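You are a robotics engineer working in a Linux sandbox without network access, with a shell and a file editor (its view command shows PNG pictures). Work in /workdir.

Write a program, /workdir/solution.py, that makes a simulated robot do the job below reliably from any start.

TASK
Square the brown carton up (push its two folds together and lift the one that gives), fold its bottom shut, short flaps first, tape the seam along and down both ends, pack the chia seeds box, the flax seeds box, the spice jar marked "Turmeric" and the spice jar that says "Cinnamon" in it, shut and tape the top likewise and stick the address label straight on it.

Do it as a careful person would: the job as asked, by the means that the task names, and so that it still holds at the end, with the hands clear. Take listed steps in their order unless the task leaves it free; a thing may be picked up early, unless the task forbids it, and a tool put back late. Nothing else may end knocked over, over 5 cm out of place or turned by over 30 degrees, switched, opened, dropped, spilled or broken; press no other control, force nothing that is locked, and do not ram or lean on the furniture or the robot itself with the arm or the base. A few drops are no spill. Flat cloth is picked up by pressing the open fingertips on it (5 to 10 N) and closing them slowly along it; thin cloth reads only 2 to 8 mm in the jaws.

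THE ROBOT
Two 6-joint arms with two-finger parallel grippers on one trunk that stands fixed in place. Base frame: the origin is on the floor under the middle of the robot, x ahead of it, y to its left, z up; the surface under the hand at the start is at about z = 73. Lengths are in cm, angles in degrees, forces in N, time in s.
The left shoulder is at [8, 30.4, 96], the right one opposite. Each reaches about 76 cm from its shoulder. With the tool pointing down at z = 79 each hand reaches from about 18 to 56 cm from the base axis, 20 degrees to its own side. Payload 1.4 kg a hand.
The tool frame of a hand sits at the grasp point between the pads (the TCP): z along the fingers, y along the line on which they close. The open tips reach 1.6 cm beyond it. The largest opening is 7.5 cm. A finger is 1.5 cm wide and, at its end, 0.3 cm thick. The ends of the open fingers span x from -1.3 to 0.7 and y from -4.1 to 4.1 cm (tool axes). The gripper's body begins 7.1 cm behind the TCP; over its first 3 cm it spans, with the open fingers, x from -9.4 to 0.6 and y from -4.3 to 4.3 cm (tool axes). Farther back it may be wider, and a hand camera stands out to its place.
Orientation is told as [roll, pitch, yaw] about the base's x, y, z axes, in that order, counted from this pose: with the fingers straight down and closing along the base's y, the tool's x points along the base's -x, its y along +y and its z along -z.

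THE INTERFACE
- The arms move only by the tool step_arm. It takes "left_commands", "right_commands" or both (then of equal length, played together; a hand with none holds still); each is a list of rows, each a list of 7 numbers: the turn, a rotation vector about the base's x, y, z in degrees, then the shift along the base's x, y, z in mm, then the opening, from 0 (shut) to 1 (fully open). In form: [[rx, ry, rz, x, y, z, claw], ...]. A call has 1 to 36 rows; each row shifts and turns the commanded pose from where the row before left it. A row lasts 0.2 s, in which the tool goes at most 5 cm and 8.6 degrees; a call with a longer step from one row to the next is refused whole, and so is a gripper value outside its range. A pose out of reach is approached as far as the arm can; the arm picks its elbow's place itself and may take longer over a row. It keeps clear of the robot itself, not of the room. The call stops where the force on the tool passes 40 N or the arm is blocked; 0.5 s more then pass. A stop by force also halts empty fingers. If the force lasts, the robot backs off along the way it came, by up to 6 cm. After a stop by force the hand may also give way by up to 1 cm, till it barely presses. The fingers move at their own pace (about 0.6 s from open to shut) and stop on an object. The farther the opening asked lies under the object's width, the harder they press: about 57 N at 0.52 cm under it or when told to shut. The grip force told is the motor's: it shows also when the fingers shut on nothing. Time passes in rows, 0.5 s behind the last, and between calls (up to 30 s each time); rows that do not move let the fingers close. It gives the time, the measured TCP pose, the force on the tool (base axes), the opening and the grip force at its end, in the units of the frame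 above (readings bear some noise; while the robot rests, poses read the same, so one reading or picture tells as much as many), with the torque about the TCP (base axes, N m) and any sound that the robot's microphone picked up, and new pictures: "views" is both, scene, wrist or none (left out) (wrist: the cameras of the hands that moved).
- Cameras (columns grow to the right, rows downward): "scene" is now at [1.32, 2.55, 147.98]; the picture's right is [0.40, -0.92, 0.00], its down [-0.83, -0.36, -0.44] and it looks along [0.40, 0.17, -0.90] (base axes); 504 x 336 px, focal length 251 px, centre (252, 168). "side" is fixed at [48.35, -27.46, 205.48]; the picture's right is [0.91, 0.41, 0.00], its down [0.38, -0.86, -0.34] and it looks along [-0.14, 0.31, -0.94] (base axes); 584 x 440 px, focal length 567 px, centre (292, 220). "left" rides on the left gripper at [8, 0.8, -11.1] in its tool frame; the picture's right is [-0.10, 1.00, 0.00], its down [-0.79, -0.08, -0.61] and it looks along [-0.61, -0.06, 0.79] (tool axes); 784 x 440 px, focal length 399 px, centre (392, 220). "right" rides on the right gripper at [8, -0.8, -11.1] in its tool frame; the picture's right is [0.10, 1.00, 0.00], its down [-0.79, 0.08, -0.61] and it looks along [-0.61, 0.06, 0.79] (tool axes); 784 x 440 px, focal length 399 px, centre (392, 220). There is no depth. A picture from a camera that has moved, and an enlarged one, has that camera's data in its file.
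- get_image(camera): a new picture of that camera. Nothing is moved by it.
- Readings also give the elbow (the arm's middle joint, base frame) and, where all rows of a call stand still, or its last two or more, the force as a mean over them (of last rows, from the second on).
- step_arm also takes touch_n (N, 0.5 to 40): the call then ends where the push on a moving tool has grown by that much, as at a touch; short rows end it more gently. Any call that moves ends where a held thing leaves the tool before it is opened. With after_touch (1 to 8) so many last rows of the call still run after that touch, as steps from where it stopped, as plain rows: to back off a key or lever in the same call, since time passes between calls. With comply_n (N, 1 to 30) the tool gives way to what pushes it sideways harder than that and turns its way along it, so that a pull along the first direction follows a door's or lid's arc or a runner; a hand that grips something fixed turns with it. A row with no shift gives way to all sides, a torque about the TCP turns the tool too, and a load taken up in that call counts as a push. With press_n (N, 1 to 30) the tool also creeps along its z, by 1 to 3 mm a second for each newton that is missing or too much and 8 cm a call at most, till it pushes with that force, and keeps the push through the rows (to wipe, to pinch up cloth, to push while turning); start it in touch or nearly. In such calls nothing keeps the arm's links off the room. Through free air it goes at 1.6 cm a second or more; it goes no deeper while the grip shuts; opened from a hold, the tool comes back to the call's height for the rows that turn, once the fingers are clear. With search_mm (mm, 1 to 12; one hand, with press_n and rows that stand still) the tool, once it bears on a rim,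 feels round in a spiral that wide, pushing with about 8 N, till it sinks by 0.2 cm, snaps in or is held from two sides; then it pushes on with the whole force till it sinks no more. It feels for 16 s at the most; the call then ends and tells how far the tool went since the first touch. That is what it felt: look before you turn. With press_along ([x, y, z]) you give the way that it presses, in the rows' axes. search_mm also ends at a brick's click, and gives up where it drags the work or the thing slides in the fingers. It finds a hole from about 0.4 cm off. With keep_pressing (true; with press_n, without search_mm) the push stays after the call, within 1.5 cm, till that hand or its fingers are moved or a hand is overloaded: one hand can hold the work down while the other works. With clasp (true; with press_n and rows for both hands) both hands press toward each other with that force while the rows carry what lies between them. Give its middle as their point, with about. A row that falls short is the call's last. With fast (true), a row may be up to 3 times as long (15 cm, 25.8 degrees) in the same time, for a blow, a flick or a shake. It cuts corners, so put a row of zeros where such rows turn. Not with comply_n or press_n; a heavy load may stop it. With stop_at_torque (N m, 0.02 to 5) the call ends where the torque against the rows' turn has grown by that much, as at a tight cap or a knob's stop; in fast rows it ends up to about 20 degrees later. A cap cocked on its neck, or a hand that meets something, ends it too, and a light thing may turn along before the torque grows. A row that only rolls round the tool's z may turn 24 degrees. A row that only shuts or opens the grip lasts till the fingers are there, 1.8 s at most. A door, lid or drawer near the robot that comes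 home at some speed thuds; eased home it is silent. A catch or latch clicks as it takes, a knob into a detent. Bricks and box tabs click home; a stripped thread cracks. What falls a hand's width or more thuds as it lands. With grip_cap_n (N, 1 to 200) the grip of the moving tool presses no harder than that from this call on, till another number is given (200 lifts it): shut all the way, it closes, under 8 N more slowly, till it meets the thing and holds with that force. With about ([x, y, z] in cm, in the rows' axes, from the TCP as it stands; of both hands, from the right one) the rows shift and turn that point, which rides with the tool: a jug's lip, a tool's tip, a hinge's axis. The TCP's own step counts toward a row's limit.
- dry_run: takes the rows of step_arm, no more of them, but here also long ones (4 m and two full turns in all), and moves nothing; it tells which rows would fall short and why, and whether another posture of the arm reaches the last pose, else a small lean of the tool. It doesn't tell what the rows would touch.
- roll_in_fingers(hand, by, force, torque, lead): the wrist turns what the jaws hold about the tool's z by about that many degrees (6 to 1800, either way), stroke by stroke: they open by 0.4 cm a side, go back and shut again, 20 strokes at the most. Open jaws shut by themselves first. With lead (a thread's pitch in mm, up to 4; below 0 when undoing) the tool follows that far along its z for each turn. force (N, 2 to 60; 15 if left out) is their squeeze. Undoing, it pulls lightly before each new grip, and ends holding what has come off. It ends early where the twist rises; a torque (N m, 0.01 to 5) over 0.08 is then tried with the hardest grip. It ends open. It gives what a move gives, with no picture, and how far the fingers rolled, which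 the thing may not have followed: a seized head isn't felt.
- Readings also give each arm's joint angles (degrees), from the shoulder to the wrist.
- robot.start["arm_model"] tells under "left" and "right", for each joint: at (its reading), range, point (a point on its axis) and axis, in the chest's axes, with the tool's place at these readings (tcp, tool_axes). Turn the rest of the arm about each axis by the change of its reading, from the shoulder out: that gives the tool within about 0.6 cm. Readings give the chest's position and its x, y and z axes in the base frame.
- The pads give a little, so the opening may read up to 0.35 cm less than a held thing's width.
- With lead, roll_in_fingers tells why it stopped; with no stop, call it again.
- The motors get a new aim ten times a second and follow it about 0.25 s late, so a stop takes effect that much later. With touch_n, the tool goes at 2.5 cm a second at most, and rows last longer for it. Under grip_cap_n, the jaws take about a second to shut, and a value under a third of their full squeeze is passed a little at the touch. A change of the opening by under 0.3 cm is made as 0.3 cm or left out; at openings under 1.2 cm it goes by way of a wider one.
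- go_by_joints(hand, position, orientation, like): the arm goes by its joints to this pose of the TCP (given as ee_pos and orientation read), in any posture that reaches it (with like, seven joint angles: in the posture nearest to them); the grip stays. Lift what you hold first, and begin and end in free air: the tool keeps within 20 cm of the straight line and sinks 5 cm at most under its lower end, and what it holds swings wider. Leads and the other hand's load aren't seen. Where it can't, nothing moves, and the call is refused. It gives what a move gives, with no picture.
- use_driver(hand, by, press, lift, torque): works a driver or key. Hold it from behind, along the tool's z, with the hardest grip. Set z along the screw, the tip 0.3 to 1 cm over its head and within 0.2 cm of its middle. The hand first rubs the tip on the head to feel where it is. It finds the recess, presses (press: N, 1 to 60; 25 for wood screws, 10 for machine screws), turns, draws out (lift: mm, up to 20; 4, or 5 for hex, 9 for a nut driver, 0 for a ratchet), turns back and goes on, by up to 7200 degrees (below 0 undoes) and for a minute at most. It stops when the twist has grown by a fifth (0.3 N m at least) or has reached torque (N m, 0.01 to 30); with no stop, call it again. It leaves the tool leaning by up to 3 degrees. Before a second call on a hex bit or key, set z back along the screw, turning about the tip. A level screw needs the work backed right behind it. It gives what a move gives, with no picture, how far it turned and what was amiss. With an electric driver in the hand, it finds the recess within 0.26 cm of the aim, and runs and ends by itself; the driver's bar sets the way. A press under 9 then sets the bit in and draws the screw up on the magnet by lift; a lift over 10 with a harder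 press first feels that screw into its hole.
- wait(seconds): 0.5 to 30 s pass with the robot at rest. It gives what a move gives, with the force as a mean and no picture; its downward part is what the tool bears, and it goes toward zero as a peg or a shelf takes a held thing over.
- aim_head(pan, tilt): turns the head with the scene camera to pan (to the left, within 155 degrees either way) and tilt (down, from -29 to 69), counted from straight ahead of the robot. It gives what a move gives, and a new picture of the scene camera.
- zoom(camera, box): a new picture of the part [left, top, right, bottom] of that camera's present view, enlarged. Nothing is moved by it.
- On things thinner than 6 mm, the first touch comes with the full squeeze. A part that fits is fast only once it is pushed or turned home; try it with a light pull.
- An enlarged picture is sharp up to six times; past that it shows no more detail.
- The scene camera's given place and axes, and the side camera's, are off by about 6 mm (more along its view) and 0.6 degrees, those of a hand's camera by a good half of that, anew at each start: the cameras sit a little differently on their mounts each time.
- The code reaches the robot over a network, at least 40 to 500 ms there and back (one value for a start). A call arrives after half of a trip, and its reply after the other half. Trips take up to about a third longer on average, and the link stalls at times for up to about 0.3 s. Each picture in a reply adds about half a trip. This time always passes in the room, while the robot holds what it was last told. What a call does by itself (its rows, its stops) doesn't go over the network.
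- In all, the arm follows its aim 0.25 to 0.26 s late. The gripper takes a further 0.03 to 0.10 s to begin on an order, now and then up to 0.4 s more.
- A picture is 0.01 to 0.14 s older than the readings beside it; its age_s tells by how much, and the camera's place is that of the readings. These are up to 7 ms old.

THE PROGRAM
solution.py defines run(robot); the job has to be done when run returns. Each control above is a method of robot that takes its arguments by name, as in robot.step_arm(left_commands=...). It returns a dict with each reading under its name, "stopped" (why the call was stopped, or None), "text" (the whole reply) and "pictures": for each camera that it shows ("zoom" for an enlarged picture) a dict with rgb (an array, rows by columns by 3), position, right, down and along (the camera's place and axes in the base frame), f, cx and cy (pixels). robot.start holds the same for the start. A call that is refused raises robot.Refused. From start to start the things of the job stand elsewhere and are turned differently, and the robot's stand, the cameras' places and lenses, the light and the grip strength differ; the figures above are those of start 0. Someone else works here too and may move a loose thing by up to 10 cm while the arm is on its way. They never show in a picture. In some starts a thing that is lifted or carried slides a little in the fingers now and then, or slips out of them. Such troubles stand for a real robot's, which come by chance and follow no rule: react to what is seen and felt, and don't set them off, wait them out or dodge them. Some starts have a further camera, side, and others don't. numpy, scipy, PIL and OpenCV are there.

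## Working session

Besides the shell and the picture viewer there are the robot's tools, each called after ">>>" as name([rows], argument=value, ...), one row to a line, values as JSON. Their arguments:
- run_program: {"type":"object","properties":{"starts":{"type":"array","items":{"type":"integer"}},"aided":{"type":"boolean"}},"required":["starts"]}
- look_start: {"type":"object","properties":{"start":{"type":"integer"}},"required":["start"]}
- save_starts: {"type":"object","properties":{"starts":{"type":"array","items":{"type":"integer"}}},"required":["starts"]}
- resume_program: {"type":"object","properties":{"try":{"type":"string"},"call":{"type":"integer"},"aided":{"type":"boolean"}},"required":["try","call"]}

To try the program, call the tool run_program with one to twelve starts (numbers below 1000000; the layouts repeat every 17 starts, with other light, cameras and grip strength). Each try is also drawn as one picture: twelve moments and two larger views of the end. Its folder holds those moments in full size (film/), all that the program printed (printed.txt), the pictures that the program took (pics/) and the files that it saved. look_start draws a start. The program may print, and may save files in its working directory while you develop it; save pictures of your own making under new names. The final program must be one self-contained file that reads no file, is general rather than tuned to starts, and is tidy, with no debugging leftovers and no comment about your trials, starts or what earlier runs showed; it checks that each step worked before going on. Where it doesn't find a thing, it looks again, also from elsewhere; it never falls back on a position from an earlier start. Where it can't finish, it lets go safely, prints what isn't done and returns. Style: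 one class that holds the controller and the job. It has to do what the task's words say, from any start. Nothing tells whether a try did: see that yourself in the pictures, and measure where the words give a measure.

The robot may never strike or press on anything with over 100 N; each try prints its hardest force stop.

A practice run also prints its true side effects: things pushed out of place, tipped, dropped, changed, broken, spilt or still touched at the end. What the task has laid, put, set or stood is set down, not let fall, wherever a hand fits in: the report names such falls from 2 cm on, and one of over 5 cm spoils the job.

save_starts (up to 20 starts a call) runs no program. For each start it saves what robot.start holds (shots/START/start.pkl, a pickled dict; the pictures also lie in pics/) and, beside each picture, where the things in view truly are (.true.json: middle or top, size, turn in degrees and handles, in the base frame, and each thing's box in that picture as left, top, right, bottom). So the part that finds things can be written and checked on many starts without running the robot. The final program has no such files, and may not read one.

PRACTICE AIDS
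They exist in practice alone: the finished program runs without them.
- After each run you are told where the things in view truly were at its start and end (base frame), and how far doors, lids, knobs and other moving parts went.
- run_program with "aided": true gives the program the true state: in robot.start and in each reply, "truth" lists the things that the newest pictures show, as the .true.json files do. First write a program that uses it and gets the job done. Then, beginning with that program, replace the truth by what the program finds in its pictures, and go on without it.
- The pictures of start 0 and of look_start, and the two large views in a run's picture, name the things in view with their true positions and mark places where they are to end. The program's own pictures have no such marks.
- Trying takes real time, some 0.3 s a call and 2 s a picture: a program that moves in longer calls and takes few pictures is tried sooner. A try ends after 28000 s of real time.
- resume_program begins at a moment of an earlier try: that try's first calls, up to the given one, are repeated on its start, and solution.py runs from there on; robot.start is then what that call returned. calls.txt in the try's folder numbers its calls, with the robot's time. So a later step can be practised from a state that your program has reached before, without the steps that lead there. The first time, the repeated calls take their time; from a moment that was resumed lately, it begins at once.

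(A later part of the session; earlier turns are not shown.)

```bash
cd /workdir && cat src/m_job.py && cat src/z_run.py && ls runs/108_start186 runs/108_start186/pics | tail -60
```

```text
    # ------------------------------------------------------------ the job

    def set_upright(self, place):
        """Stands the lying carton up at a place."""
        for _ in range(3):
            if not lying(self.carton):
                return
            if abs(self.carton['skew'] - 90) > 12:
                self.square_up()
            self.align_carton()
            before = self.carton
            self.stand_up(*self.free_place(*place))
            self.check_carton(before, flaps=5)
        raise Trouble('the carton does not stand')

    def lay_over(self):
        """Tips the carton, whose upper end is taped shut, on to its side."""
        for _ in range(3):
            if lying(self.carton):
                return
            self.face_carton(-70)
            self.place_carton(*self.free_place(*TAPING_PLACE[:2], np.clip(yaw_of(self.carton['frame']), -95, -47)))
            before = self.carton
            self.tumble_carton(49.5, self.free_place(46, -16, -90)[1])
            self.check_carton(before, skew=0)
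        raise Trouble('the carton does not tip over')

    def back_off(self, hand):
        """Lets go of a flap and draws the hand a little away from all that it is near."""
        frame = self.aim[hand][0]
        if not self.load[hand] and self.opening[hand] == 0 and self.width(hand) > .1:
            self.grip(hand, min(self.width(hand) + 1.5, FULL_OPENING))
        directions = unit([Z, Z - frame[:3, 2], .2 * Z - frame[:3, 2], Z - X, Z + Y, Z - Y])
        ways = shift(directions[:, None] * np.array([1, 2.5, 4, 6])[:, None]) @ frame
        angles, margin = self.solve(hand, ways)
        room = np.minimum(self.clearance(hand, angles, self.obstacles()), 2).mean(1)
        if room.max() < 2 and margin.min(1).max() > 0:
            self.move(hand, *ways[np.argmax(room - 9 * (margin.min(1) < 0))], step=1.2)

    def put_down(self, hand):
        """Sets what a hand holds back where it was taken; the label stays in the fingers."""
        name = self.load[hand]['name']
        if name == 'tape gun':
            self.lay_gun(self.gun_rest)
        elif name != 'label':
            down = self.load[hand]['taken']
            self.travel(hand, shift(6 * Z) @ down)
            self.move(hand, down, step=.8, hold=2)
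            self.load[hand] = None
            self.grip(hand, jaws_for(self.sizes[name]))
            self.note_thing(name, self.things[name])
            self.move(hand, shift(7 * Z) @ down)

    def free_hands(self):
        """Stops all pushing, sets down what the hands hold and parks them."""
        self.follow({hand: [self.hand_pose(hand)] for hand in SIDE}, step=3)
        for hand in SIDE:
            name = self.load[hand] and self.load[hand]['name']
            if name and name != 'label' and self.width(hand) < 1:
                self.load[hand] = None
                if name in PLACES:
                    self.dropped[name] = THINGS[name][2]
                    self.things[name][:2] = self.fingertip(hand)[:2]
        for hand in sorted(SIDE, key=lambda hand: bool(self.load[hand])):
            self.back_off(hand)
        for hand in sorted(SIDE, key=lambda hand: bool(self.load[hand])):
            if self.load[hand]:
                self.put_down(hand)
            self.park(hand)

    def recover(self):
        """Frees the hands and looks where everything is now."""
        self.free_hands()
        if self.solids['unknown']:
            return
        picture = self.overview()
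        self.take_tone_of_wood(picture)
        peeled = self.label_plan and self.label_plan['peeled']
        self.find_things([name for name in THINGS if name not in self.packed and not (name == 'label' and peeled)], picture)
        self.search(self.find_gun, picture, self.solids['trays'][1][0][:3, 3])
        may_tip = self.carton['skew'] > 75 if lying(self.carton) else self.carton['upper'].min() > 80 and not self.packed
        self.find_carton(self.carton, *[tipped(self.carton, *WORK_SPOT[:2])] * bool(may_tip))

    def steps(self):
        def closing(end):
            return [(f'fold the short {end} flaps', self.shut_short_flaps), (f'fold the long {end} flaps', self.shut_long_flaps),
                    (f'tape the {end}', self.tape_shut)]

        return [('look the table over', self.survey), ('square the carton up', self.square_up),
                ('stand the carton bottom up', lambda: self.set_upright(FOLDING_PLACE)), *closing('bottom'),
                ('tip the carton over', self.lay_over), ('stand the carton upright', lambda: self.set_upright(PACKING_PLACE)),
                *((f'pack the {name}', lambda name=name: self.pack(name)) for name in PLACES), *closing('top'),
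                ('stick the label on', self.stick_label), ('put the tape gun back', self.return_gun),
                ('take the hands away', self.park)]

    def insist(self, step):
        """Tries a step a few times. Returns None once it has worked, else what went wrong."""
        for attempt in range(5):
            self.whim = .12 * attempt
            try:
                if attempt:
                    self.recover()
                step()
                return None
            except (Trouble, self.robot.Refused, ArithmeticError, LookupError, ValueError, cv2.error) as error:
                trouble = str(error)
                self.note('TROUBLE', trouble)
        return trouble

    def do_job(self):
        steps = self.steps()
        for index, (_, step) in enumerate(steps):
            trouble = self.insist(step)
            if trouble:
                self.insist(self.free_hands)
                print(f'Gave up: {trouble}. Not done:', ', '.join(name for name, _ in steps[index:]))
                return
        print('The carton is packed, taped and labelled.')


def run(robot):
    CartonPacker(robot).do_job()
595_zoom.json
595_zoom.png
596_zoom.json
596_zoom.png
597_zoom.json
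597_zoom.png
598_zoom.json
598_zoom.png
599_zoom.json
599_zoom.png
600_zoom.json
600_zoom.png
601_zoom.json
601_zoom.png
605_zoom.json
605_zoom.png
606_zoom.json
606_zoom.png
607_zoom.json
607_zoom.png
608_zoom.json
608_zoom.png
609_zoom.json
609_zoom.png
610_zoom.json
610_zoom.png
611_zoom.json
611_zoom.png
612_zoom.json
612_zoom.png
613_zoom.json
613_zoom.png
614_zoom.json
614_zoom.png
616_zoom.json
616_zoom.png
620_zoom.json
620_zoom.png
621_zoom.json
621_zoom.png
622_zoom.json
622_zoom.png
623_zoom.json
623_zoom.png
624_zoom.json
624_zoom.png
625_zoom.json
625_zoom.png
626_zoom.json
626_zoom.png
627_zoom.json
627_zoom.png
628_zoom.json
628_zoom.png
629_zoom.json
629_zoom.png
630_zoom.json
630_zoom.png
634_zoom.json
634_zoom.png
```

```bash
cd /workdir && ls runs/108_start186 && ls runs/108_start186/pics | awk -F_ '$1>=488 && $1<=530' | grep png | tr '\n' ' '; grep -n "" runs/108_start186/calls.txt | sed -n 488,535p | cut -c1-200; tail -40 runs/108_start186/log.txt | cut -c1-220
```

```text
calls.txt
end.pkl
film
film.png
log.txt
pics
printed.txt
solution.py
st_0066_00looktablover.pkl
st_0115_01squaup.pkl
st_0128_02stanbottup.pkl
st_0168_03foldshorbottflap.pkl
st_0213_04foldlongbottflap.pkl
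st_0271_05tapebott.pkl
st_0281_06tipover.pkl
st_0294_07stanupri.pkl
st_0318_08packchiaseedbox.pkl
st_0341_09packflaxseedbox.pkl
st_0363_10packturmjar.pkl
st_0385_11packcinnjar.pkl
st_0396_12foldshortopflap.pkl
st_0444_13foldlongtopflap.pkl
st_0491_14tapetop.pkl
497_zoom.png 498_zoom.png 501_zoom.png 508_zoom.png 516_zoom.png 488:488 1328.4 s step_arm
489:489 1329.9 s step_arm
490:490 1330.0 s zoom
491:491 1331.3 s zoom
492:492 1337.6 s step_arm
493:493 1338.9 s step_arm
494:494 1343.5 s step_arm
495:495 1347.7 s step_arm
496:496 1347.9 s get_image
497:497 1348.1 s zoom
498:498 1349.8 s step_arm
499:499 1351.5 s step_arm
500:500 1353.0 s step_arm
501:501 1355.1 s step_arm
502:502 1359.3 s step_arm
503:503 1366.2 s step_arm
504:504 1366.3 s zoom
505:505 1367.7 s step_arm
506:506 1369.2 s step_arm
507:507 1371.0 s step_arm
508:508 1372.2 s step_arm
509:509 1379.3 s step_arm
510:510 1382.2 s step_arm
511:511 1383.8 s step_arm
512:512 1387.7 s step_arm
513:513 1389.7 s step_arm
514:514 1394.4 s step_arm
515:515 1398.8 s step_arm
516:516 1405.8 s step_arm
517:517 1406.0 s zoom
518:518 1407.2 s step_arm
519:519 1408.4 s step_arm
520:520 1409.7 s step_arm
521:521 1409.8 s zoom
522:522 1410.0 s zoom
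523:523 1410.2 s zoom
524:524 1410.4 s zoom
525:525 1410.6 s zoom
526:526 1410.8 s zoom
527:527 1411.9 s zoom
528:528 1412.1 s zoom
529:529 1412.3 s zoom
530:530 1412.6 s zoom
531:531 1415.1 s zoom
532:532 1416.3 s step_arm
533:533 1417.5 s step_arm
534:534 1418.8 s step_arm
535:535 1418.9 s zoom
   confirm tape gun 0.67 308
   gun [ 0.54  0.08 -0.1  -0.35 -3.47  0.52] 0.33
   roll [12.54  0.07 -3.83] 
   roll [ 9.82 -0.14 -3.95]  rip
   roll [ 9.82 -0.12 -0.79]  rip
   roll [11.29  0.21  0.09] 
   roll [7.44 0.32 1.01] 
   roll [ 7.08 -0.06  0.86]  rip
   roll [ 1.95 -0.47  0.78]  rip, rip
   roll [-8.41 -0.33  0.49]  rip, rip, rip, rip rip,
   roll [-11.39   0.06  -0.76] 
   roll [-9.99 -0.51 -1.46]  rip
   roll [-9.98 -0.34 -3.86]  rip
   roll [-10.08   0.01  -4.09]  snap
   roll [-13.25   0.07   4.07] 
  m q=1.18 at [ 47.2 -18.6  78.2] yaw -49.0 skew 91 up [88. 87. 88. 89.] [490]  
   tape [-1.17 -0.41 -1.3  -0.47]
[491] 14tapetop t=1330 real=1586 cpu=81
   check [1.05 0.87 0.89] 0.44 105.88
   label [ 0.05 -0.82  2.71  1.41] 0.48
   stuck [-0.29 -0.77  0.14] 0.21
[517] in ['stick_label', 'find_stuck_label']
   TROUBLE the label is not on the carton
  SEARCH q=1.19 at [ 47.2 -18.6  78.2] yaw -49.1 skew 91 up [90. 90. 90. 90.] [530]  
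   stuck [-0.17 -0.76  0.19] 0.22
[531] in ['stick_label', 'find_stuck_label']
   TROUBLE the label is not on the carton
  SEARCH q=1.19 at [ 47.2 -18.6  78.2] yaw -49.1 skew 91 up [90. 90. 90. 90.] [544]  
   stuck [-0.19 -0.77 -0.  ] 0.21
[545] in ['stick_label', 'find_stuck_label']
   TROUBLE the label is not on the carton
  SEARCH q=1.19 at [ 47.2 -18.6  78.2] yaw -49.0 skew 91 up [90. 90. 90. 90.] [558]  
   stuck [-0.19 -0.77 -0.19] 0.21
[559] in ['stick_label', 'find_stuck_label']
   TROUBLE the label is not on the carton
  SEARCH q=1.19 at [ 47.2 -18.6  78.2] yaw -49.0 skew 91 up [90. 90. 90. 90.] [572]  
   stuck [-0.05 -0.75 -0.3 ] 0.21
[573] in ['stick_label', 'find_stuck_label']
   TROUBLE the label is not on the carton
Gave up: the label is not on the carton. Not done: stick the label on, put the tape gun back, take the hands away
```

```bash
cd /workdir && cat src/c_control.py
```

```text
class CartonPacker:
    """Controls the two arms and does the job."""

    def __init__(self, robot):
        self.robot = robot
        self.reading = robot.start
        self.random = np.random.default_rng(0)
        self.heard = ''
        self.whim = 0  # how far choices may stray from the best, so that a second try differs from the first
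        # What the calibration finds: the joints' offsets and give under load, and how bases and cameras sit.
        self.errors = {hand: np.zeros(10) for hand in SIDE}
        self.base_error = {hand: np.eye(4) for hand in SIDE}
        self.mount_error = {hand: np.eye(4) for hand in SIDE}
        self.head_error = np.eye(4)
        self.head = None
        # What each arm was last told: as the controller knows it, and as pose and wrench in the room.
        self.told = {hand: self.read_pose(hand) for hand in SIDE}
        self.aim = {hand: (self.hand_pose(hand), np.zeros(6)) for hand in SIDE}
        self.opening = {hand: self.reading[hand + '_gripper_width'] for hand in SIDE}
        self.load = {hand: None for hand in SIDE}
        # Obstacles by name, each a list of boxes.
        self.solids = {
            'table': [box(np.eye(4), (10, -120, 50), (150, 120, TABLE))],
            'robot': [box(np.eye(4), (-30, -43, 80), (17.3, 43, 89.5)), box(np.eye(4), (-14, -5, 88), (0, 5, 145)),
                      box(np.eye(4), (-14, -11, 139), (7, 11, 160))],
            'room': [box(np.eye(4), (-30, 68, 50), (150, 120, 200)), box(np.eye(4), (80, -120, 50), (150, 120, 200))],
            'unknown': [box(np.eye(4), (10, -120, 50), (150, 120, 83)), box(np.eye(4), (62, -12, 50), (99, 60, 105))]}
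        self.carton = None
        self.things = {}
        self.sizes = {name: sizes[0] for name, (_, _, sizes) in THINGS.items()}
        self.dropped = {}  # for goods that have slipped from a hand, the sizes in which they may now be seen
        self.wood = None
        self.table_edge = None
        self.gun_home = self.gun_rest = None
        self.label_plan = None
        self.packed = {}

    # ------------------------------------------------------------ readings and kinematics

    def call(self, name, **arguments):
        reply = getattr(self.robot, name)(**arguments)
        if 'left_ee_pos' in reply:
            self.reading = reply
        self.heard += ''.join(line for line in reply['text'].splitlines() if line.startswith('heard'))
        return reply

    def read_pose(self, hand):
        rotation = Rotation.from_euler('xyz', self.reading[hand + '_orientation'], degrees=True).as_matrix()
        return pose(rotation @ DOWN, self.reading[hand + '_ee_pos'])

    @staticmethod
    def joint_error(hand, angles, errors):
        return errors[:6] + np.r_[0, errors[6:10], 0] * own_weight(hand, angles)

    def hand_angles(self, hand):
        angles = inverse(hand, self.read_pose(hand))[0]
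        return angles + self.joint_error(hand, angles, self.errors[hand])

    def pose_at(self, hand, angles):
        return self.base_error[hand] @ forward(hand, angles)[0]

    def hand_pose(self, hand):
        """Where the hand truly is."""
        return self.pose_at(hand, self.hand_angles(hand))

    def fingertip(self, hand):
        return apply(self.hand_pose(hand), TIP * Z)

    def width(self, hand):
        return self.reading[hand + '_gripper_width']

    def solve(self, hand, frames):
        """True joint angles for poses, and their margin to the limits and to full stretch in degrees."""
        angles, slack = inverse(hand, np.linalg.inv(self.base_error[hand]) @ frames)
        read = angles - self.errors[hand][:6]
        margin = np.minimum(read - LOWER - (0, 0, 0, 0, 6, 0), UPPER - (0, 0, 0, 0, 6, 0) - read).min(-1)
        return angles, np.minimum(margin, 8 * slack)

    def aimed_angles(self, hand):
        return self.solve(hand, self.aim[hand][0])[0]

    # ------------------------------------------------------------ keeping clear

    def balls(self, hand, angles=None, opening=None):
        angles = self.aimed_angles(hand) if angles is None else angles
        opening = self.opening[hand] if opening is None else opening
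        load = self.load[hand]['balls'] if self.load[hand] else np.zeros((0, 4))
        centres, radii = arm_balls(hand, angles, opening, load)
        return apply(self.base_error[hand], centres), radii

    def obstacles(self, without=()):
        solids = dict(self.solids)
        if self.carton and 'carton' not in without:
            solids.update({name: [panel] for name, panel in carton_panels(self.carton).items()})
            solids['packed'] = [slab(self.carton['frame'] @ place, self.sizes[name]) for name, place in self.packed.items()]
        return [solid for name, group in solids.items() if name not in without for solid in group]

    def clearance(self, hand, angles, obstacles, opening=None, tips=0, other=None):
        """The room around an arm in each posture; so many balls from each fingertip up do not count.

        other holds the other arm's balls, as it stands if left out; () leaves that arm out.
        """
        centres, radii = self.balls(hand, angles, opening)
        centres, radii = centres[..., 2 * tips:, :], radii[2 * tips:]
        room = np.full(centres.shape[:-2], 9.)
        flat = centres.reshape(-1, 3)
        low, high = flat.min(0) - 9, flat.max(0) + 9
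        for solid in obstacles:
            extent = corners(solid).reshape(-1, 3)
            if (extent.max(0) > low).all() and (extent.min(0) < high).all():
                room = np.minimum(room, (box_distance(centres[..., :-2, :], solid) - radii[:-2]).min(-1))
        other = self.along(OTHER[hand], self.aim[OTHER[hand]][0]) if other is None else other
        own = (centres[..., -4:, :], radii[-4:] - .5)
        pairs = [(centres[..., :-13, :], radii[:-13], *own)] + ([(centres, widened(radii), *other)] if other else [])
        for mine, my_radii, theirs, their_radii in pairs:
            square = ((mine**2).sum(-1)[..., :, None] + (theirs**2).sum(-1)[..., None, :]
                      - 2 * mine @ np.swapaxes(theirs, -1, -2))
            gaps = np.sqrt(np.maximum(square, 0)) - my_radii[:, None] - their_radii
            room = np.minimum(room, gaps.min((-1, -2)) - .5)
        return room

    def rate(self, hand, candidates, obstacles, **options):
        """How comfortably the arm passes each row of poses: below 0 it cannot, 1 is ample."""
        angles, margin = self.solve(hand, candidates)
        jump = abs(np.diff(angles, axis=1)).max((1, 2), initial=0)
        rating = np.minimum(np.minimum((margin.min(1) - 1) / 8, (100 - jump) / 20), 1.)
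        hopeful = np.flatnonzero(rating > -.5)
        for part in np.array_split(hopeful, len(hopeful) * candidates.shape[1] // 1500 + 1):
            if len(part):
                room = self.clearance(hand, angles[part], obstacles, **options).min(1)
                rating[part] = np.minimum(rating[part], room / 1.2)
        return rating

    def permitted(self, ways):
        """Whether the controller, which has its own measure of the robot's bulk, would let hands follow ways."""
        rows, lead_in, length = {}, 8, max(map(len, ways.values()))
        for hand, way in ways.items():
            frames = self.commands(hand, [with_wrench(waypoint) for waypoint in (*way, *[way[-1]] * (length - len(way)))])
            approach = forward(hand, np.linspace(*inverse(hand, np.array([self.told[hand], frames[0]]))[0], lead_in))[0]
            rows[hand + '_commands'] = [[*row, .5] for row in steps_between(np.concatenate([approach, frames])).tolist()]
        short = re.findall(r'fall short: row ([\d, ]+)', self.call('dry_run', **rows)['text'])
        return all(int(numbers.split()[-1]) < lead_in for numbers in short)

    def best(self, what, rating, cost=0, ways_of=None):
        """The index of the best of the rated ways to do something; ways_of gives the hands' ways for a dry run."""
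        merit, rating = rating - cost + self.whim * self.random.uniform(size=len(rating)), rating.copy()
        for _ in range(40):
            if rating.max() <= -.15:
                break
            index = int(np.argmax(np.where(rating > min(.2, rating.max() - .05), merit, -np.inf)))
            if ways_of is None or self.permitted(ways_of(index)):
                return index
            rating[index] = -1
        raise Trouble('found no way to ' + what)

    def best_plan(self, what, plans):
        return plans[self.best(what, *np.array([(plan['rating'], plan['cost']) for plan in plans]).T)]

    def choose(self, what, hand, candidates, obstacles, cost=0, ways_of=None, **options):
        return candidates[self.best(what, self.rate(hand, candidates, obstacles, **options), cost, ways_of)]

    def along(self, hand, frames, opening=None):
        """An arm's balls at each of some poses."""
        centres, radii = self.balls(hand, self.solve(hand, frames)[0], opening)
        return centres, widened(radii)

    def plan(self, hand, start, goal, obstacles):
        """Joint angles at the corners of a free way (two trees of postures grown towards each other)."""
        weights = np.array([.7, .7, .6, .4, .35, .25])
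        ends = np.array([start, goal])
        end_room = self.clearance(hand, ends, obstacles) - .25

        def free(a, b):
            steps = int(np.linalg.norm((b - a) * weights) / 1.2) + 2
            way = a + (b - a) * np.linspace(0, 1, steps)[:, None]
            from_ends = np.linalg.norm((way[:, None] - ends) * weights, axis=-1)
            needed = np.minimum((end_room + .12 * np.maximum(from_ends - 2, 0)).min(1), 2.5)
            same_posture = abs(self.solve(hand, self.pose_at(hand, way))[0] - way).max() < 2
            return same_posture and (self.clearance(hand, way, obstacles) >= needed).all()

        way = [start, goal] if free(start, goal) else None
        trees = [[[start]], [[goal]]]
        low, high = LOWER + self.errors[hand][:6] + 8, UPPER + self.errors[hand][:6] - 8
        for attempt in range(1500):
            if way:
                break
            grown, met = trees[attempt % 2], trees[1 - attempt % 2]
            spread = self.random.uniform(8, 50)
            wish = start + (goal - start) * self.random.uniform() + self.random.normal(0, spread, 6) + (0, -10, 0, 0, 0, 0)
            wish = np.clip(wish, low + (0, 0, 15, 0, 8, 0), high - (0, 0, 0, 0, 8, 0))
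            branch = min(grown, key=lambda b: np.linalg.norm((b[-1] - wish) * weights))
            wish = branch[-1] + (wish - branch[-1]) * min(1, 35 / np.linalg.norm((wish - branch[-1]) * weights))
            if free(branch[-1], wish):
                grown.append(branch + [wish])
                for twig in sorted(met, key=lambda b: np.linalg.norm((b[-1] - wish) * weights))[:2]:
                    if free(wish, twig[-1]):
                        way = (grown[-1] + twig[::-1])[::-1 if attempt % 2 else 1]
                        break
        if not way:
            raise Trouble(f'found no free way for the {hand} arm')
        for _ in range(12 if len(way) > 2 else 0):
            a, b = np.sort(self.random.uniform(-.5, len(way) - .5, 2)).clip(0, len(way) - 1)
            first, last = (way[int(t)] + (way[math.ceil(t)] - way[int(t)]) * (t % 1) for t in (a, b))
            if math.ceil(b) - int(a) > 1 and free(first, last):
                way = way[:math.ceil(a)] + [first, last] + way[int(b) + 1:]
        return way

    # ------------------------------------------------------------ moving

    def follow(self, ways, step=2., hold=1, openings=None, **options):
        """Leads hands through waypoints, each a pose or (pose, wrench that the hand exerts about its TCP).

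        The joints are soft, so a wrench is made by aiming each joint as far beyond its place as it will give.
        """
        traces = {hand: [self.aim[hand]] for hand in ways}
        for waypoints in zip(*ways.values()):
            legs, count = {}, 1
            for hand, waypoint in zip(ways, waypoints):
                first, pushed = traces[hand][-1]
                last, push = with_wrench(waypoint)
                turned, moved = between(first, last), last[:3, 3] - first[:3, 3]
                legs[hand] = first, pushed, turned, moved, push - pushed
                effort = np.linalg.norm((push - pushed) * (1, 1, 1, .05, .05, .05))
                count = max(count, math.ceil(np.linalg.norm(moved) / step + effort / 2.5 - 1e-6),
                            math.ceil(np.linalg.norm(turned) / min(7, 3 + 2 * step) + effort / 5 - 1e-6))
            for hand, (first, pushed, turned, moved, more) in legs.items():
                traces[hand] += [(pose(spin(turned * t) @ first[:3, :3], first[:3, 3] + moved * t), pushed + more * t)
                                 for t in np.arange(1, count + 1) / count]
        self.opening.update(openings or {})
        targets = {hand: self.commands(hand, trace[1:] + trace[-1:] * hold) for hand, trace in traces.items()}
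        reply = self.send(targets, options)
        self.aim.update({hand: trace[-1] for hand, trace in traces.items()})
        return reply

    def commands(self, hand, trace):
        """The poses to tell the controller so that the hand takes the poses and exerts the wrenches."""
        frames, wrenches = np.array([t[0] for t in trace]), np.array([t[1] for t in trace])
        angles, margin = self.solve(hand, frames)
        if margin.min() < -10:
            raise Trouble(f'the {hand} arm cannot reach that far')
        if self.load[hand]:
            lift = self.load[hand]['weight'] * Z
            wrenches[:, :3] += lift
            wrenches[:, 3:] += np.cross(frames[:, :3, :3] @ self.load[hand]['centre'], lift)
        angles = angles + joint_torques(hand, angles, wrenches) / STIFFNESS \
            - self.joint_error(hand, angles, self.errors[hand])
        return forward(hand, np.clip(angles, LOWER + (.5, .5, 16, .5, 2, .5), UPPER - (.5, .5, .5, .5, 2, .5)))[0]

    def send(self, targets, options):
        """Turns the poses into rows and plays them."""
        moves = {hand: steps_between(np.array([self.told[hand], *frames])) for hand, frames in targets.items()}
        splits = np.max([np.maximum(np.linalg.norm(move[:, :3], axis=1) / 8.4, np.linalg.norm(move[:, 3:], axis=1) / 49)
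                         for move in moves.values()], 0).astype(int) + 1
        rows = {hand: [[*row, min(1., self.opening[hand] / FULL_OPENING)]
                       for row in np.repeat(move / splits[:, None], splits, 0).round(5).tolist()]
                for hand, move in moves.items()}
        total = int(splits.sum())
        for part in np.array_split(np.arange(total), math.ceil(total / 36)):
            reply = self.call('step_arm', **{hand + '_commands': rows[hand][part[0]:part[-1] + 1] for hand in rows},
                              **options)
            if reply['stopped'] or 'out of reach' in reply['text']:
                for hand in rows:
                    self.stay(hand)
                raise Trouble('an arm was stopped: ' + str(reply['stopped'] or 'out of reach'))
        self.told.update({hand: frames[-1] for hand, frames in targets.items()})
        return reply

    def stay(self, hand):
        """Tells a stopped arm to stay where it is, so that its aim is known again."""
        self.told[hand], self.aim[hand] = self.read_pose(hand), (self.hand_pose(hand), np.zeros(6))
        with contextlib.suppress(self.robot.Refused):
            self.call('go_by_joints', hand=hand, position=self.reading[hand + '_ee_pos'],
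                      orientation=self.reading[hand + '_orientation'], like=self.reading[hand + '_joint angles'])

    def move(self, hand, *waypoints, opening=None, **options):
        return self.follow({hand: waypoints}, openings=None if opening is None else {hand: opening}, **options)

    def grip(self, hand, opening, hold=3, **options):
        return self.move(hand, self.aim[hand], opening=opening, hold=hold, **options)

    def steer(self, hand, frames, step=1.):
        """Leads a hand through poses, the first in free air, and makes up at each for its lag. Returns that correction."""
        correction = np.eye(4)
        for frame, limit in zip(frames, itertools.chain([3], itertools.repeat(1.4))):
            self.move(hand, frame @ correction, step=step, hold=2)
            lag = np.linalg.inv(self.hand_pose(hand)) @ frame
            self.note('steer', frame[:3, :3] @ lag[:3, 3], between(self.hand_pose(hand), frame))
            if np.linalg.norm(apply(lag, TIP * Z) - TIP * Z) > limit:
                raise Trouble(f'something is in the way of the {hand} hand')
            correction = correction @ lag
        return correction

    def travel(self, hand, goal, opening=None, without=(), **options):
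        """Takes a hand to a pose round all that is in its way."""
        if opening is not None and abs(opening - self.opening[hand]) > .05:
            self.grip(hand, opening, hold=1)
        angles = self.solve(hand, goal)[0]
        way = self.plan(hand, self.aimed_angles(hand), angles, self.obstacles(without))
        frames = []
        for a, b in zip(way, way[1:]):
            fine = self.pose_at(hand, a + (b - a) * np.linspace(0, 1, 12)[:, None])
            count = max(np.linalg.norm(np.diff(fine[:, :3, 3], axis=0), axis=1).sum() / 3.4,
                        np.linalg.norm(between(fine[:-1], fine[1:]), axis=1).sum() / 6, abs(b - a).max() / 7)
            if count > .01:
                speeds = np.r_[.5, np.ones(math.ceil(count) - 1), .5]
                frames += list(self.pose_at(hand, a + (b - a) * (np.cumsum(speeds) / speeds.sum())[:, None]))
        return self.move(hand, *frames, goal, step=4.5, **options)

    def park(self, *hands):
        for hand in hands or SIDE:
            goal = standing(20, 55 * SIDE[hand], 60 * SIDE[hand], 100) @ pose(DOWN)
            if not np.allclose(goal, self.aim[hand][0], atol=.01):
                self.travel(hand, goal, hold=0)
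```

```bash
cd /workdir && cat src/f_survey.py; cat lib.py | head -80; cat S.py
```

```text
    # ------------------------------------------------------------ finding things

    def take_tone_of_wood(self, picture):
        image = top_view(picture, table_grid((24, -70), (72, 45), .5, TABLE))
        self.wood = np.nanmedian(image[abs(image[..., 1] - np.nanpercentile(image[..., 1], 30)) < .06], 0)

    def find_furniture(self, picture):
        """The trays, the table's near edge and the card that stands behind the goods."""
        points = table_grid((16, -80), (80, 60), .5, TABLE + .3)
        image = top_view(picture, points)
        paleness = self.paleness(image)
        wooden = cv2.morphologyEx((abs(paleness) < .35).astype(np.uint8), cv2.MORPH_OPEN, np.ones((3, 3)))
        self.table_edge = np.median(points[wooden.argmax(0), 0, 0][abs(points[0, :, 1] + 18) < 20])
        on_table = np.isfinite(paleness) & (points[..., 0] > self.table_edge)
        places = best_places(np.where(on_table, (abs(paleness - .1) > .45) - .5, -.3), points, TRAY_SIZE, 6, 1.5)
        fits = [fit_model([picture], tray_model, place, (1.5, 1.5, 4)) for place in places if 25 < place[0] < 64]
        self.solids['trays'] = []
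        for side in (1, -1):
            values, quality = max((fit for fit in fits if side * (fit[0][1] + 18) > 0), key=lambda f: f[1], default=(0, 0))
            if quality < .25:
                raise Trouble('did not find the trays')
            self.solids['trays'] += tray_model(values)[1]
        off_trays = np.min([box_distance(points, tray) for tray in self.solids['trays']], 0) > 1
        bright = (paleness > .7) & (image[..., 0] > self.wood[0] - .1) & off_trays & (abs(points[..., 1] - 12) < 18)
        bright = cv2.morphologyEx((bright & (points[..., 0] > 50)).astype(np.uint8), cv2.MORPH_OPEN, np.ones((3, 3)))
        foot = points[bright.argmax(0), np.arange(bright.shape[1])][bright.any(0)]
        self.solids['card'] = []
        if len(foot) > 20:
            half = len(foot) // 2
            steps = foot[half:2 * half] - foot[:half]
            slope = np.median(steps[:, 0] / steps[:, 1])
            frame = standing(np.median(foot[:, 0] - slope * foot[:, 1]), 0, -math.degrees(math.atan(slope)))
            self.solids['card'] = [box(frame, (-.5, foot[0, 1] - 3, 0), (25, 50, 30))]

    def find_flat_carton(self, picture):
        self.take_tone_of_wood(picture)
        points = table_grid((18, -60), (76, 20), .4, TABLE + .8)
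        paleness = self.paleness(top_view(picture, points))
        evidence = np.where(paleness > .65, -.1, paleness.clip(-.2, .4))
        guesses = [(x - WIDTH / 2 * cos(yaw - half_turn), y - WIDTH / 2 * sin(yaw - half_turn), yaw - half_turn)
                   for x, y, yaw in best_places(evidence, points, (LENGTH + WIDTH, HEIGHT + 2 * FLAP), 2)
                   for half_turn in (0, 180)]
        values, quality = fit_best([picture], lambda v: outline(carton_solids(lying_carton(*v, 2))), guesses,
                                   (1, 1, 4), keep=2)
        if quality < .2:
            raise Trouble('did not find the carton')
        self.carton = lying_carton(*values, 2)

    def find_gun(self, picture):
        points = table_grid((18, -80), (76, -20), .4, GUN_LEVEL)
        orange = (self.paleness(top_view(picture, points)) < -.6).astype(np.float32)
        (x, y, _), = best_places(orange, points, (11, 11), 1, yaws=[0])
        guesses = [(*(x, y) - apply(turn(Z, yaw), ROLL)[:2], yaw) for yaw in range(-60, 61, 12)]
        values, quality = fit_best([picture], lying_gun_model, guesses, (1.5, 1.5, 5))
        if quality < .35:
            raise Trouble('did not find the tape gun')
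        self.things['tape gun'] = values
        self.solids['tape gun'] = gun_solids(standing(*values, GUN_LEVEL))

    def floor_at(self, x, y):
        """The level on which things stand at these places."""
        points = np.stack(np.broadcast_arrays(x, y, TRAY_FLOOR), -1)
        return np.where(box_distance(points.reshape(-1, 3), self.solids['trays'][0]) < 0, TRAY_FLOOR, TABLE).reshape(np.shape(x))

    def place_of(self, name):
        """A frame in the middle of a thing's foot."""
        x, y, yaw = self.things[name]
        return standing(x, y, yaw, self.floor_at(x, y))

    def model_of(self, name, near, size=None):
        floor = self.floor_at(*near[:2])
        return lambda values: THINGS[name][1](values, floor, size or self.sizes[name])

    def note_thing(self, name, values):
        self.things[name] = values
        self.solids[name] = (self.model_of(name, values)(values)[1] if name == 'label'
                             else [slab(self.place_of(name), self.sizes[name])])

    def match_thing(self, name, size, picture):
        """The best few fits of a thing around the goods' tray and around where it was last, each as quality and values."""
        tray, level = self.solids['trays'][0], TRAY_FLOOR + size[2]
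        middle = tray[0][:2, 3]
        last = self.things.get(name, middle)[:2]
        points = table_grid(np.minimum(middle - 28, last - 11), np.maximum(middle + 28, last + 11), .5, level)
        off_tray = box_distance(points * (1, 1, 0) + TABLE * Z, tray)
        image = cv2.GaussianBlur(top_view(picture, points), (0, 0), 1.4)
        bare_tray = (off_tray < .1) & (abs(self.paleness(image) - 1) < .3)
        if not bare_tray.any():
            return []
        washed_out = np.outer([1, .8, .6], THINGS[name][0])[:, None, None] + np.median(image[bare_tray], 0)
        likeness = -.5 * np.nan_to_num(np.linalg.norm((image - washed_out) * (.4, 1, 2), axis=-1).min(0), nan=1)
        near = np.linalg.norm(points[..., :2] - last, axis=-1) < 11
        likeness[~near & ((off_tray > 6) | fallen(size))] = -1
        if name in self.dropped:
            likeness[near] = np.maximum(likeness[near], -.12)
        for solid in picture['solids'] + [box(self.carton['frame'], (-10, -7, -12), (10, 7, 12))] * bool(self.carton['skew'] > 50):
            likeness[box_distance(points - Z, solid) < 1] = -1
        points, likeness = points[likeness > -.3], likeness[likeness > -.3]
        if not len(points):
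            return []
        period = 180 if size in PACKET_SIZES else 15 if size == JAR_SIZES[0] else 360
        yaws, model, found = np.arange(0, period, 15), self.model_of(name, middle, size), []
        scores = likeness + [scan(dict(picture, solids=[]), model, np.r_[middle, yaw], points - (*middle, level)) for yaw in yaws]
        for _ in range(7):
            k, i = np.unravel_index(scores.argmax(), scores.shape)
            scores[abs(wrap(yaws - yaws[k], period))[:, None] + 20 * np.linalg.norm(points - points[i], axis=1) < 45] = -9
            values, quality = fit_model([picture], self.model_of(name, points[i], size), (*points[i, :2], yaws[k]),
                                        (.6, .6, 8), (.3, .15, .08))
            found.append((quality + likeness[i] - .04 * fallen(size), values))
        return found

    def find_thing(self, name, picture):
        """Looks for the label or for one of the goods, which may show any of its faces if it has been dropped."""
        others = [solid for other in (*THINGS, 'card') if other != name for solid in self.solids.get(other, [])]
        picture = dict(picture, solids=others)
        if self.sizes[name] in PACKET_SIZES:
            frame, half = self.solids['trays'][0]
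            outer, inner = (silhouette(picture, [(frame, half + (margin, margin, 0))]) for margin in (.5, -1))
            explained = (silhouette(picture, others) | outer & ~inner).astype(np.float32)
            picture.update(explained=cv2.dilate(explained, np.ones((5, 5))), fields={})
        sizes = self.dropped.get(name, [self.sizes[name]])
        quality, values, size = max(((*fit, size) for size in sizes for fit in self.match_thing(name, size, picture)),
                                    key=lambda fit: fit[0], default=(0, None, None))
        self.note('found', name, quality, values, size)
        if quality < (.17 if name in self.dropped else .1):
            raise Trouble('did not find the ' + name)
        self.sizes[name] = size
        self.note_thing(name, values)

    def survey(self):
        """Looks the table over, calibrates cameras and arms, and finds everything."""
        self.head = self.call('aim_head', pan=-5, tilt=63)['pictures']['scene']
        self.park()
        reference = self.overview()
        self.search(self.find_flat_carton, reference, WORK_SPOT)
        views = self.hand_views('left', WORK_SPOT) + self.hand_views('right', WORK_SPOT)
        self.calibrate(reference, views)
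        self.find_all(seen_from(reference, camera_pose(reference) @ self.head_error))
        self.solids['unknown'] = []
        self.calibrate(reference, views, self.touch_table('left') + self.touch_table('right'))
        self.find_all(self.overview())

    def find_all(self, picture):
        self.search(self.find_flat_carton, picture, WORK_SPOT)
        self.find_furniture(picture)
        self.search(self.find_gun, picture, self.solids['trays'][1][0][:3, 3])
        self.find_things(THINGS, picture)

    def find_things(self, names, picture):
        for name in sorted(names, key=lambda name: name in self.dropped):
            self.search(lambda view: self.find_thing(name, view), picture, self.solids['trays'][0][0][:3, 3])

    def look(self, points, scale=3):
        """A picture of the points from the head that knows what hides them."""
        balls = [self.balls(hand, self.hand_angles(hand), self.width(hand)) for hand in SIDE]
        return dict(self.photo(points, scale), balls=tuple(np.concatenate(part) for part in zip(*balls)))

    def clear_view(self, points):
        """Takes the arms out of the head's sight of the points."""
        for hand in SIDE:
            centres, radii = self.balls(hand)
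            if hidden(self.head['position'], points, [], (centres, radii + 1.5)).any():
                self.park(hand)

    def for_carton(self, picture):
        """The picture with what else stands in it, and a likeness for each pixel: 1 for card or tape, -1 for the table."""
        others = [solid for name in (*THINGS, 'tape gun') for solid in self.solids[name]]
        image = cv2.GaussianBlur(tones(picture['rgb']), (0, 0), 1)
        likeness = np.interp(self.paleness(image), (-.8, -.55, -.4, .08, .2, .62, .8), (1, 0, -1, -1, 1, 1, -.1))
        likeness *= np.interp(image[..., 0] - np.median(image[..., 0]), (-1, -.5), (0, 1))
        likeness = cv2.morphologyEx(likeness.astype(np.float32), cv2.MORPH_OPEN, np.ones((4, 4)))
        off_table = box(np.eye(4), (10, -90, TABLE - .1), (self.table_edge + .5, 60, TABLE))
        return dict(picture, solids=others, likeness=likeness * uncovered(picture) * ~silhouette(picture, [off_table, *others]))

    @staticmethod
    def fit_carton(picture, carton, reach=2., turned=4., skew=3., flaps=0.):
        """Corrects a state's pose, skew and upper flaps, which may be off by so much. Returns how well it fits, and it."""
        def changed(values):
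            return dict(moved(carton, (*values[:2], 0), values[2]), skew=carton['skew'] + values[3],
                        upper=carton['upper'] + values[4:])

        def model(values):
            return outline(carton_solids(changed(values)))

        steps = np.arange(-2 * reach, 2 * reach + .1, .6)
        offsets = np.column_stack(grid(steps, steps, [0]))
        guesses = []
        for yaw in np.linspace(-2, 2, 2 * int(turned / 2) + 1) * turned:
            scores = scan(picture, model, np.r_[0, 0, yaw, np.zeros(5)], offsets)
            guess = np.r_[offsets[scores.argmax(), :2], yaw, np.zeros(5)]
            guesses.append((scores.max() + overlap(picture, model(guess)[1]) / 2, guess))
        guesses = [guess for _, guess in sorted(guesses, key=lambda guess: -guess[0])[:3]] + [np.zeros(8)]
        spread = np.r_[.8, .8, 3, skew, np.broadcast_to(0 if carton.get('taped') else flaps, 4)] + .01
        values, _ = fit_best([picture], model, guesses, spread, keep=2)
        doubt = 0
        for wall in () if carton.get('taped') else (uppermost(carton),) if lying(carton) else (NEAR, FAR):
            angle = flute_angle(picture, changed(values), wall)
            if angle is not None and (angle < -12 or not lying(carton)):
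                values[4 + wall], spread[4 + wall] = angle - carton['upper'][wall], .01
            elif not lying(carton) and changed(values)['upper'][wall] < 65:
                doubt += .08
        values, quality = fit_model([picture], model, values, spread / 8, (.08,))
        return quality + overlap(picture, model(values)[1]) - doubt, changed(values)

    def find_carton(self, *states):
        """Searches the table for the carton, which is in one of some states or in a variant of them."""
        self.park()
        picture = self.for_carton(self.look(corners(box(np.eye(4), (18, -46, TABLE), (72, 16, TABLE + 20)))))
        coarse, guesses = shrunk(picture, 3), []
        for state in itertools.chain(*map(variants, states)):
            state = moved(state, (WORK_SPOT - state['frame'][:3, 3]) * (1, 1, 0))
            state = moved(state, slide_over(coarse, carton_solids(state)))
            turns = [moved(state, yaw=yaw) for yaw in range(-90, 90, 10)]
            turns = [moved(turned, slide_over(coarse, carton_solids(turned))) for turned in turns]
            guesses += sorted(((overlap(coarse, carton_solids(turned)), turned) for turned in turns), key=lambda g: -g[0])[:2]
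        fits = [self.fit_carton(picture, guess, .6, 2.5, 7 * (guess['lower'].min() < 80),
                                12 * (guess['upper'] < 85) * (not lying(guess)))
                for _, guess in sorted(guesses, key=lambda guess: -guess[0])[:8]]
        quality, carton = max(fits, key=lambda fit: fit[0])
        self.note('SEARCH', quality, carton)
        if quality < .9:
            raise Trouble('lost sight of the carton')
        self.carton = carton

    def check_carton(self, *others, **spreads):
        """Measures the carton. If it is not as expected it is searched for, also in other states."""
        points = np.concatenate([corners(solid) for solid in carton_solids(self.carton)])
        self.clear_view(points)
        picture = self.for_carton(self.look(points + (points - points.mean(0)) * .25))
        quality, carton = self.fit_carton(picture, self.carton, **spreads)
        self.note('m', quality, carton)
        if quality > (1.25 if lying(carton) else 1.04):
            self.carton = carton
        else:
            self.find_carton(self.carton, *others)

    def confirm(self, name, solids, model):
        """Makes sure, with the hands already near, that a thing has not been moved. Returns the picture."""
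        picture = self.look(np.concatenate([corners(solid) for solid in solids]))
        picture['balls'] = picture['balls'][0], picture['balls'][1] + .3
        picture['solids'] = [solid for other in (*THINGS, 'tape gun') if other != name for solid in self.solids[other]]
        _, quality = fit_model([picture], lambda v: model(shift((*v, 0))), (0, 0), (.3, .3), (.18, .08))
        seen = edge_points(picture, model, np.eye(4), .08)[2]
        self.note('confirm', name, quality * (seen + 10) / (seen + 1e-9), int(seen))
        if seen > 60 and quality < .12 * seen / (seen + 10):
            raise Trouble(f'the {name} is no longer where it was')
        return picture

    def confirm_carton(self):
        def model(change):
            return outline(carton_solids(dict(self.carton, frame=change @ self.carton['frame'])))

        solids = carton_solids(self.carton)
        share = overlap(self.for_carton(self.confirm('carton', solids, model)), solids)
        self.note('overlap', share)
        if share < .35:
            raise Trouble('the carton is no longer where it was')
import numpy as np, json, math, re
from scipy.spatial.transform import Rotation as Ro
np.set_printoptions(precision=2,suppress=True,linewidth=160)
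DOWN=np.diag([-1.,1.,-1.])
X,Y,Z=np.eye(3)
def unit(v):
    v=np.asarray(v,float); return v/np.linalg.norm(v)
def rot(axis,deg): return Ro.from_rotvec(unit(axis)*math.radians(deg)).as_matrix()
def rpy(o): return Ro.from_euler('xyz',o,degrees=True).as_matrix()@DOWN
def torpy(R): return Ro.from_matrix(R@DOWN).as_euler('xyz',degrees=True)
def frame(z,x=None,y=None):
    z=unit(z)
    if x is not None:
        x=np.asarray(x,float); x=unit(x-z*(x@z)); y=np.cross(z,x)
    else:
        y=np.asarray(y,float); y=unit(y-z*(y@z)); x=np.cross(y,z)
    return np.c_[x,y,z]
LO=np.array([-148,-88,2,-88,2,-118.]);HI=np.array([173,118,175,88,178,118.])
def ik(h,p,R):
    """joint angles (6) and the margin to the limits in degrees; None where out of reach"""
    sg=1 if h=='left' else -1
    w5=np.asarray(p,float)-16.63*R[:,2]-4.4*R[:,0]-np.array([6,30*sg,96.])
    az=math.atan2(w5[1],w5[0]); e=np.array([math.cos(az),math.sin(az),0]); n=np.cross(Z,e)
    z=R[:,2]; d=z-n*(z@n)
    if np.linalg.norm(d)<1e-6: return None,-99
    d=unit(d); w4=w5-7.4*d; r=w4@e-2; hz=w4[2]
    L1,L2=26.4,math.hypot(24.5,6); D=math.hypot(r,hz)
    if D>L1+L2-1e-6 or D<2: return None,-(D-L1-L2)*5-10
    a=math.acos((L1*L1+D*D-L2*L2)/(2*L1*D)); up=math.atan2(hz,r)+a
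    el=np.array([L1*math.cos(up),L1*math.sin(up)]); fo=math.atan2(hz-el[1],r-el[0])-math.atan2(6,24.5)
    q2=90-math.degrees(up); q3=90-math.degrees(fo)-q2
    q4=(math.degrees(fo-math.atan2(d[2],d@e))+180)%360-180
    side=math.degrees(math.asin(np.clip(z@n,-1,1)))
    x0=np.cross(n,d); y0=np.cross(z,x0)
    roll=math.degrees(math.atan2(R[:,0]@y0,R[:,0]@x0))
    q=np.array([-sg*math.degrees(az),q2,q3,q4,90+sg*side,-sg*roll])
    return q,float(min((q-LO).min(),(HI-q).min(),(L1+L2-D)*10))
def px(p,P):
    d=np.asarray(P,float)-p['position']; z=d@p['along']
    return np.stack([p['cx']+p['f']*(d@p['right'])/z, p['cy']+p['f']*(d@p['down'])/z],-1)
PT=np.array([[6,0,91.91],[8,0,96],[8,0,122.4],[32.5,0,128.4],[39.9,0,128.4],[43.43,0,128.4]]); Q0=np.array([0,0,90,0,90,0.])
def chain(h,q):
    sg=1 if h=='left' else -1
    A=np.array([[0,0,-sg],[0,1,0],[0,1,0],[0,1,0],[0,0,sg],[-sg,0,0.]]); P=PT+[0,30*sg,0]
    R=np.eye(3);t=np.zeros(3); ax=[];pt=[]; Rs=Ro.from_rotvec(A*(q-Q0)[:,None],degrees=True).as_matrix()
    for i in range(6):
        ax.append(R@A[i]); pt.append(R@P[i]+t); t=t+R@(P[i]-Rs[i]@P[i]); R=R@Rs[i]
    return R@np.array([56.53,30*sg,124.])+t, R@np.array([[0,0,1],[0,1,0],[-1,0,0.]]),np.array(ax),np.array(pt)
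def grav(h,q):
    p,R,ax,pt=chain(h,q)
    ms=[(1,(pt[1]+pt[2])/2,1.47),(2,(pt[2]+pt[3])/2,.98),(3,(pt[3]+pt[4])/2,.47),(4,pt[4],.4),(5,p-10*R[:,2]-3.5*R[:,0],.7)]
    return np.array([sum(ax[j]@np.cross(c-pt[j],[0,0,-9.81*m])/100 for k,c,m in ms if k>=j) for j in range(6)])
CAL={'left':dict(off=np.array([-0.37,1.91,2.41,-0.42,-1.38,-2.58]),g=np.array([0,-.03,-.44,.59,-.1,0]),base=np.array([.43,.25,.77])),
     'right':dict(off=np.array([-.41,-.75,.11,-3.73,-1.92,2.02]),g=np.array([0,.05,.02,.07,.1,0]),base=np.array([-1.27,-.24,.07]))}
KP=np.array([80,80,80,10,10,10.])
STATE=None
class Bot:
    def __init__(s,robot):
        s.r=robot; s.last=robot.start; s.cmd={}; s.grip={}; s.n=0; s.cal=CAL; s.states={}; s.mem={}; s.ff={h:np.zeros(6) for h in CAL}; s.log=[]
        for h in('left','right'):
            s.cmd[h]=s.pose(h); s.grip[h]=min(1,s.last[h+'_gripper_width']/7.49)
        if STATE:
            s.n=STATE['n']; s.grip=STATE['grip']; s.cmd={h:(np.array(v[0]),np.array(v[1])) for h,v in STATE['cmd'].items()}; s.mem=STATE['mem']; s.ff={h:np.array(v) for h,v in STATE.get('ff',s.ff).items()}
    def save(s):
        s.states[s.n]=dict(n=s.n,ff={h:v.tolist() for h,v in s.ff.items()},grip=dict(s.grip),cmd={h:[v[0].tolist(),v[1].tolist()] for h,v in s.cmd.items()},mem=json.loads(json.dumps(s.mem,default=lambda a:a.tolist())))
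        json.dump(s.states,open('states.json','w'))
    def totrue(s,h,p,R):
        q=ik(h,p,R)[0]; c=s.cal[h]
        if q is None: q=np.delete(s.last[h+'_joint angles'],2)
        p,R=chain(h,q+c['off']+c['g']*grav(h,q))[:2]; return p+c['base'],R
    def joints(s,h,p,R):
        c=s.cal[h]; q=ik(h,p-c['base'],R)[0]
        if q is None: return None,-99
        q=q-c['off']; q=q-c['g']*grav(h,q); return q,min((q-LO).min(),(HI-q).min())
    def toread(s,h,p,R,F=None):
        q,m=s.joints(h,p,R)
        if h in s.mem.get('load',{}):
            w,c=s.mem['load'][h]; c=np.array(c); F=(np.zeros(6) if F is None else F)+np.r_[w*Z,np.cross(R@c,w*Z)/100]
        if m>=-4 and F is not None and np.any(F):
            P,_,ax,pt=chain(h,q); q=q+np.degrees((np.cross(ax,P-pt)@F[:3]/100+ax@F[3:])/KP); m=min((q-LO).min(),(HI-q).min())
"""from S import * : the program's code for offline work"""
import glob as _g, sys as _s
_src=''.join(open(f).read() for f in sorted(_g.glob('/workdir/src/[a-y]_*.py')))+'\n\nSTATE=None\n'+open('/workdir/dev/wrap.py').read()
open('/tmp/S_src.py','w').write(_src)
exec(compile(_src,'/tmp/S_src.py','exec'))
import glob, json, os, sys
from PIL import Image
def loadpic(f):
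    d=json.load(open(f.replace('.png','.json')))
    d={k:(np.array(v) if isinstance(v,list) else v) for k,v in d.items()}
    d['rgb']=np.array(Image.open(f).convert('RGB')); return d
def sheet(ims,cols,scale=1,out='/workdir/view/a.png'):
    ims=[cv2.resize(i,None,fx=scale,fy=scale,interpolation=cv2.INTER_AREA if scale<1 else cv2.INTER_CUBIC) for i in ims]
    ims=[i if i.ndim==3 else np.dstack([i]*3) for i in ims]
    h=max(i.shape[0] for i in ims); w=max(i.shape[1] for i in ims); rows=-(-len(ims)//cols)
    M=np.zeros((h*rows,w*cols,3),np.uint8)
    for k,i in enumerate(ims): M[k//cols*h:k//cols*h+i.shape[0],k%cols*w:k%cols*w+i.shape[1]]=i
    Image.fromarray(M).save(out)
def label(im,t): 
    im=np.ascontiguousarray(im); cv2.putText(im,str(t),(3,22),0,.8,(0,0,0),4); cv2.putText(im,str(t),(3,22),0,.8,(255,255,0),2); return im
if os.path.exists('/workdir/view/a.png'): os.remove('/workdir/view/a.png')
def truth(s):
    T={}
    for f in glob.glob(f'/workdir/shots/{s%17}/pics/*.true.json'):
        for t in json.load(open(f))['things']:
            if t not in T.setdefault(t['name'],[]) and all(t.get('centre')!=u.get('centre') for u in T[t['name']]): T[t['name']].append(t)
    return T
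def latest(s,name): return fetch(sorted(glob.glob(f'/workdir/runs/*_start{s}/{name}.pkl'))[-1])
def draw(pic,model,values,im=None,col=(0,255,255),crop=3):
    im=pic['rgb'].copy() if im is None else im; edges,solids=model(np.array(values,float))
    P=np.concatenate([np.linspace(a,b,max(2,int(np.linalg.norm(b-a)/.45))) for a,b in edges])
    P=P[~hidden(pic['position'],P,solids+pic.get('solids',[]),pic.get('balls'))]; uv=project(pic,P)
    for u,v in uv:
        if 0<=u<im.shape[1]-1 and 0<=v<im.shape[0]-1: im[int(round(v)),int(round(u))]=col; 
    if crop is None: return im
    m=crop*pic['f']/80; lo=np.maximum(uv.min(0)-m,0).astype(int); hi=(uv.max(0)+m).astype(int)
    return im[lo[1]:hi[1],lo[0]:hi[0]]
class Still:
    def __init__(s,start): s.start=pickle.load(open(f'/workdir/shots/{start%17}/start.pkl','rb'))
def mosaic(run, numbers, b=None):
    """stitches stored zoom tiles (picture numbers) as photo() does"""
    T=[loadpic(f'/workdir/runs/{run}/pics/{n:03d}_zoom.png') for n in numbers]
    cx=max(t['cx'] for t in T); cy=max(t['cy'] for t in T); h,w=T[0]['rgb'].shape[:2]
    O=[(int(round(cx-t['cx'])),int(round(cy-t['cy']))) for t in T]
    im=np.full((max(o[1] for o in O)+h,max(o[0] for o in O)+w,3),np.nan,np.float32)
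    for t,(l,u) in zip(T,O):
        part=t['rgb'].astype(np.float32); win=im[u:u+h,l:l+w]; sh=(win.max(-1)<245)&(part.max(-1)<245)
        win[:]=part*win[sh].sum(0)/part[sh].sum(0) if sh.sum()>50 else part
    im*=min(1.6,235/np.percentile(im,99.5)); p=dict(T[0],rgb=im.clip(0,255).astype(np.uint8),cx=cx,cy=cy)
    return seen_from(p,camera_pose(p)@b.head_error) if b else p
def bot(run, call):
    b=Dev(Still(0)); d=fetch(glob.glob(f'/workdir/runs/{run}/st_{call:04d}*')[0]); b.__dict__.update(d); return b
```

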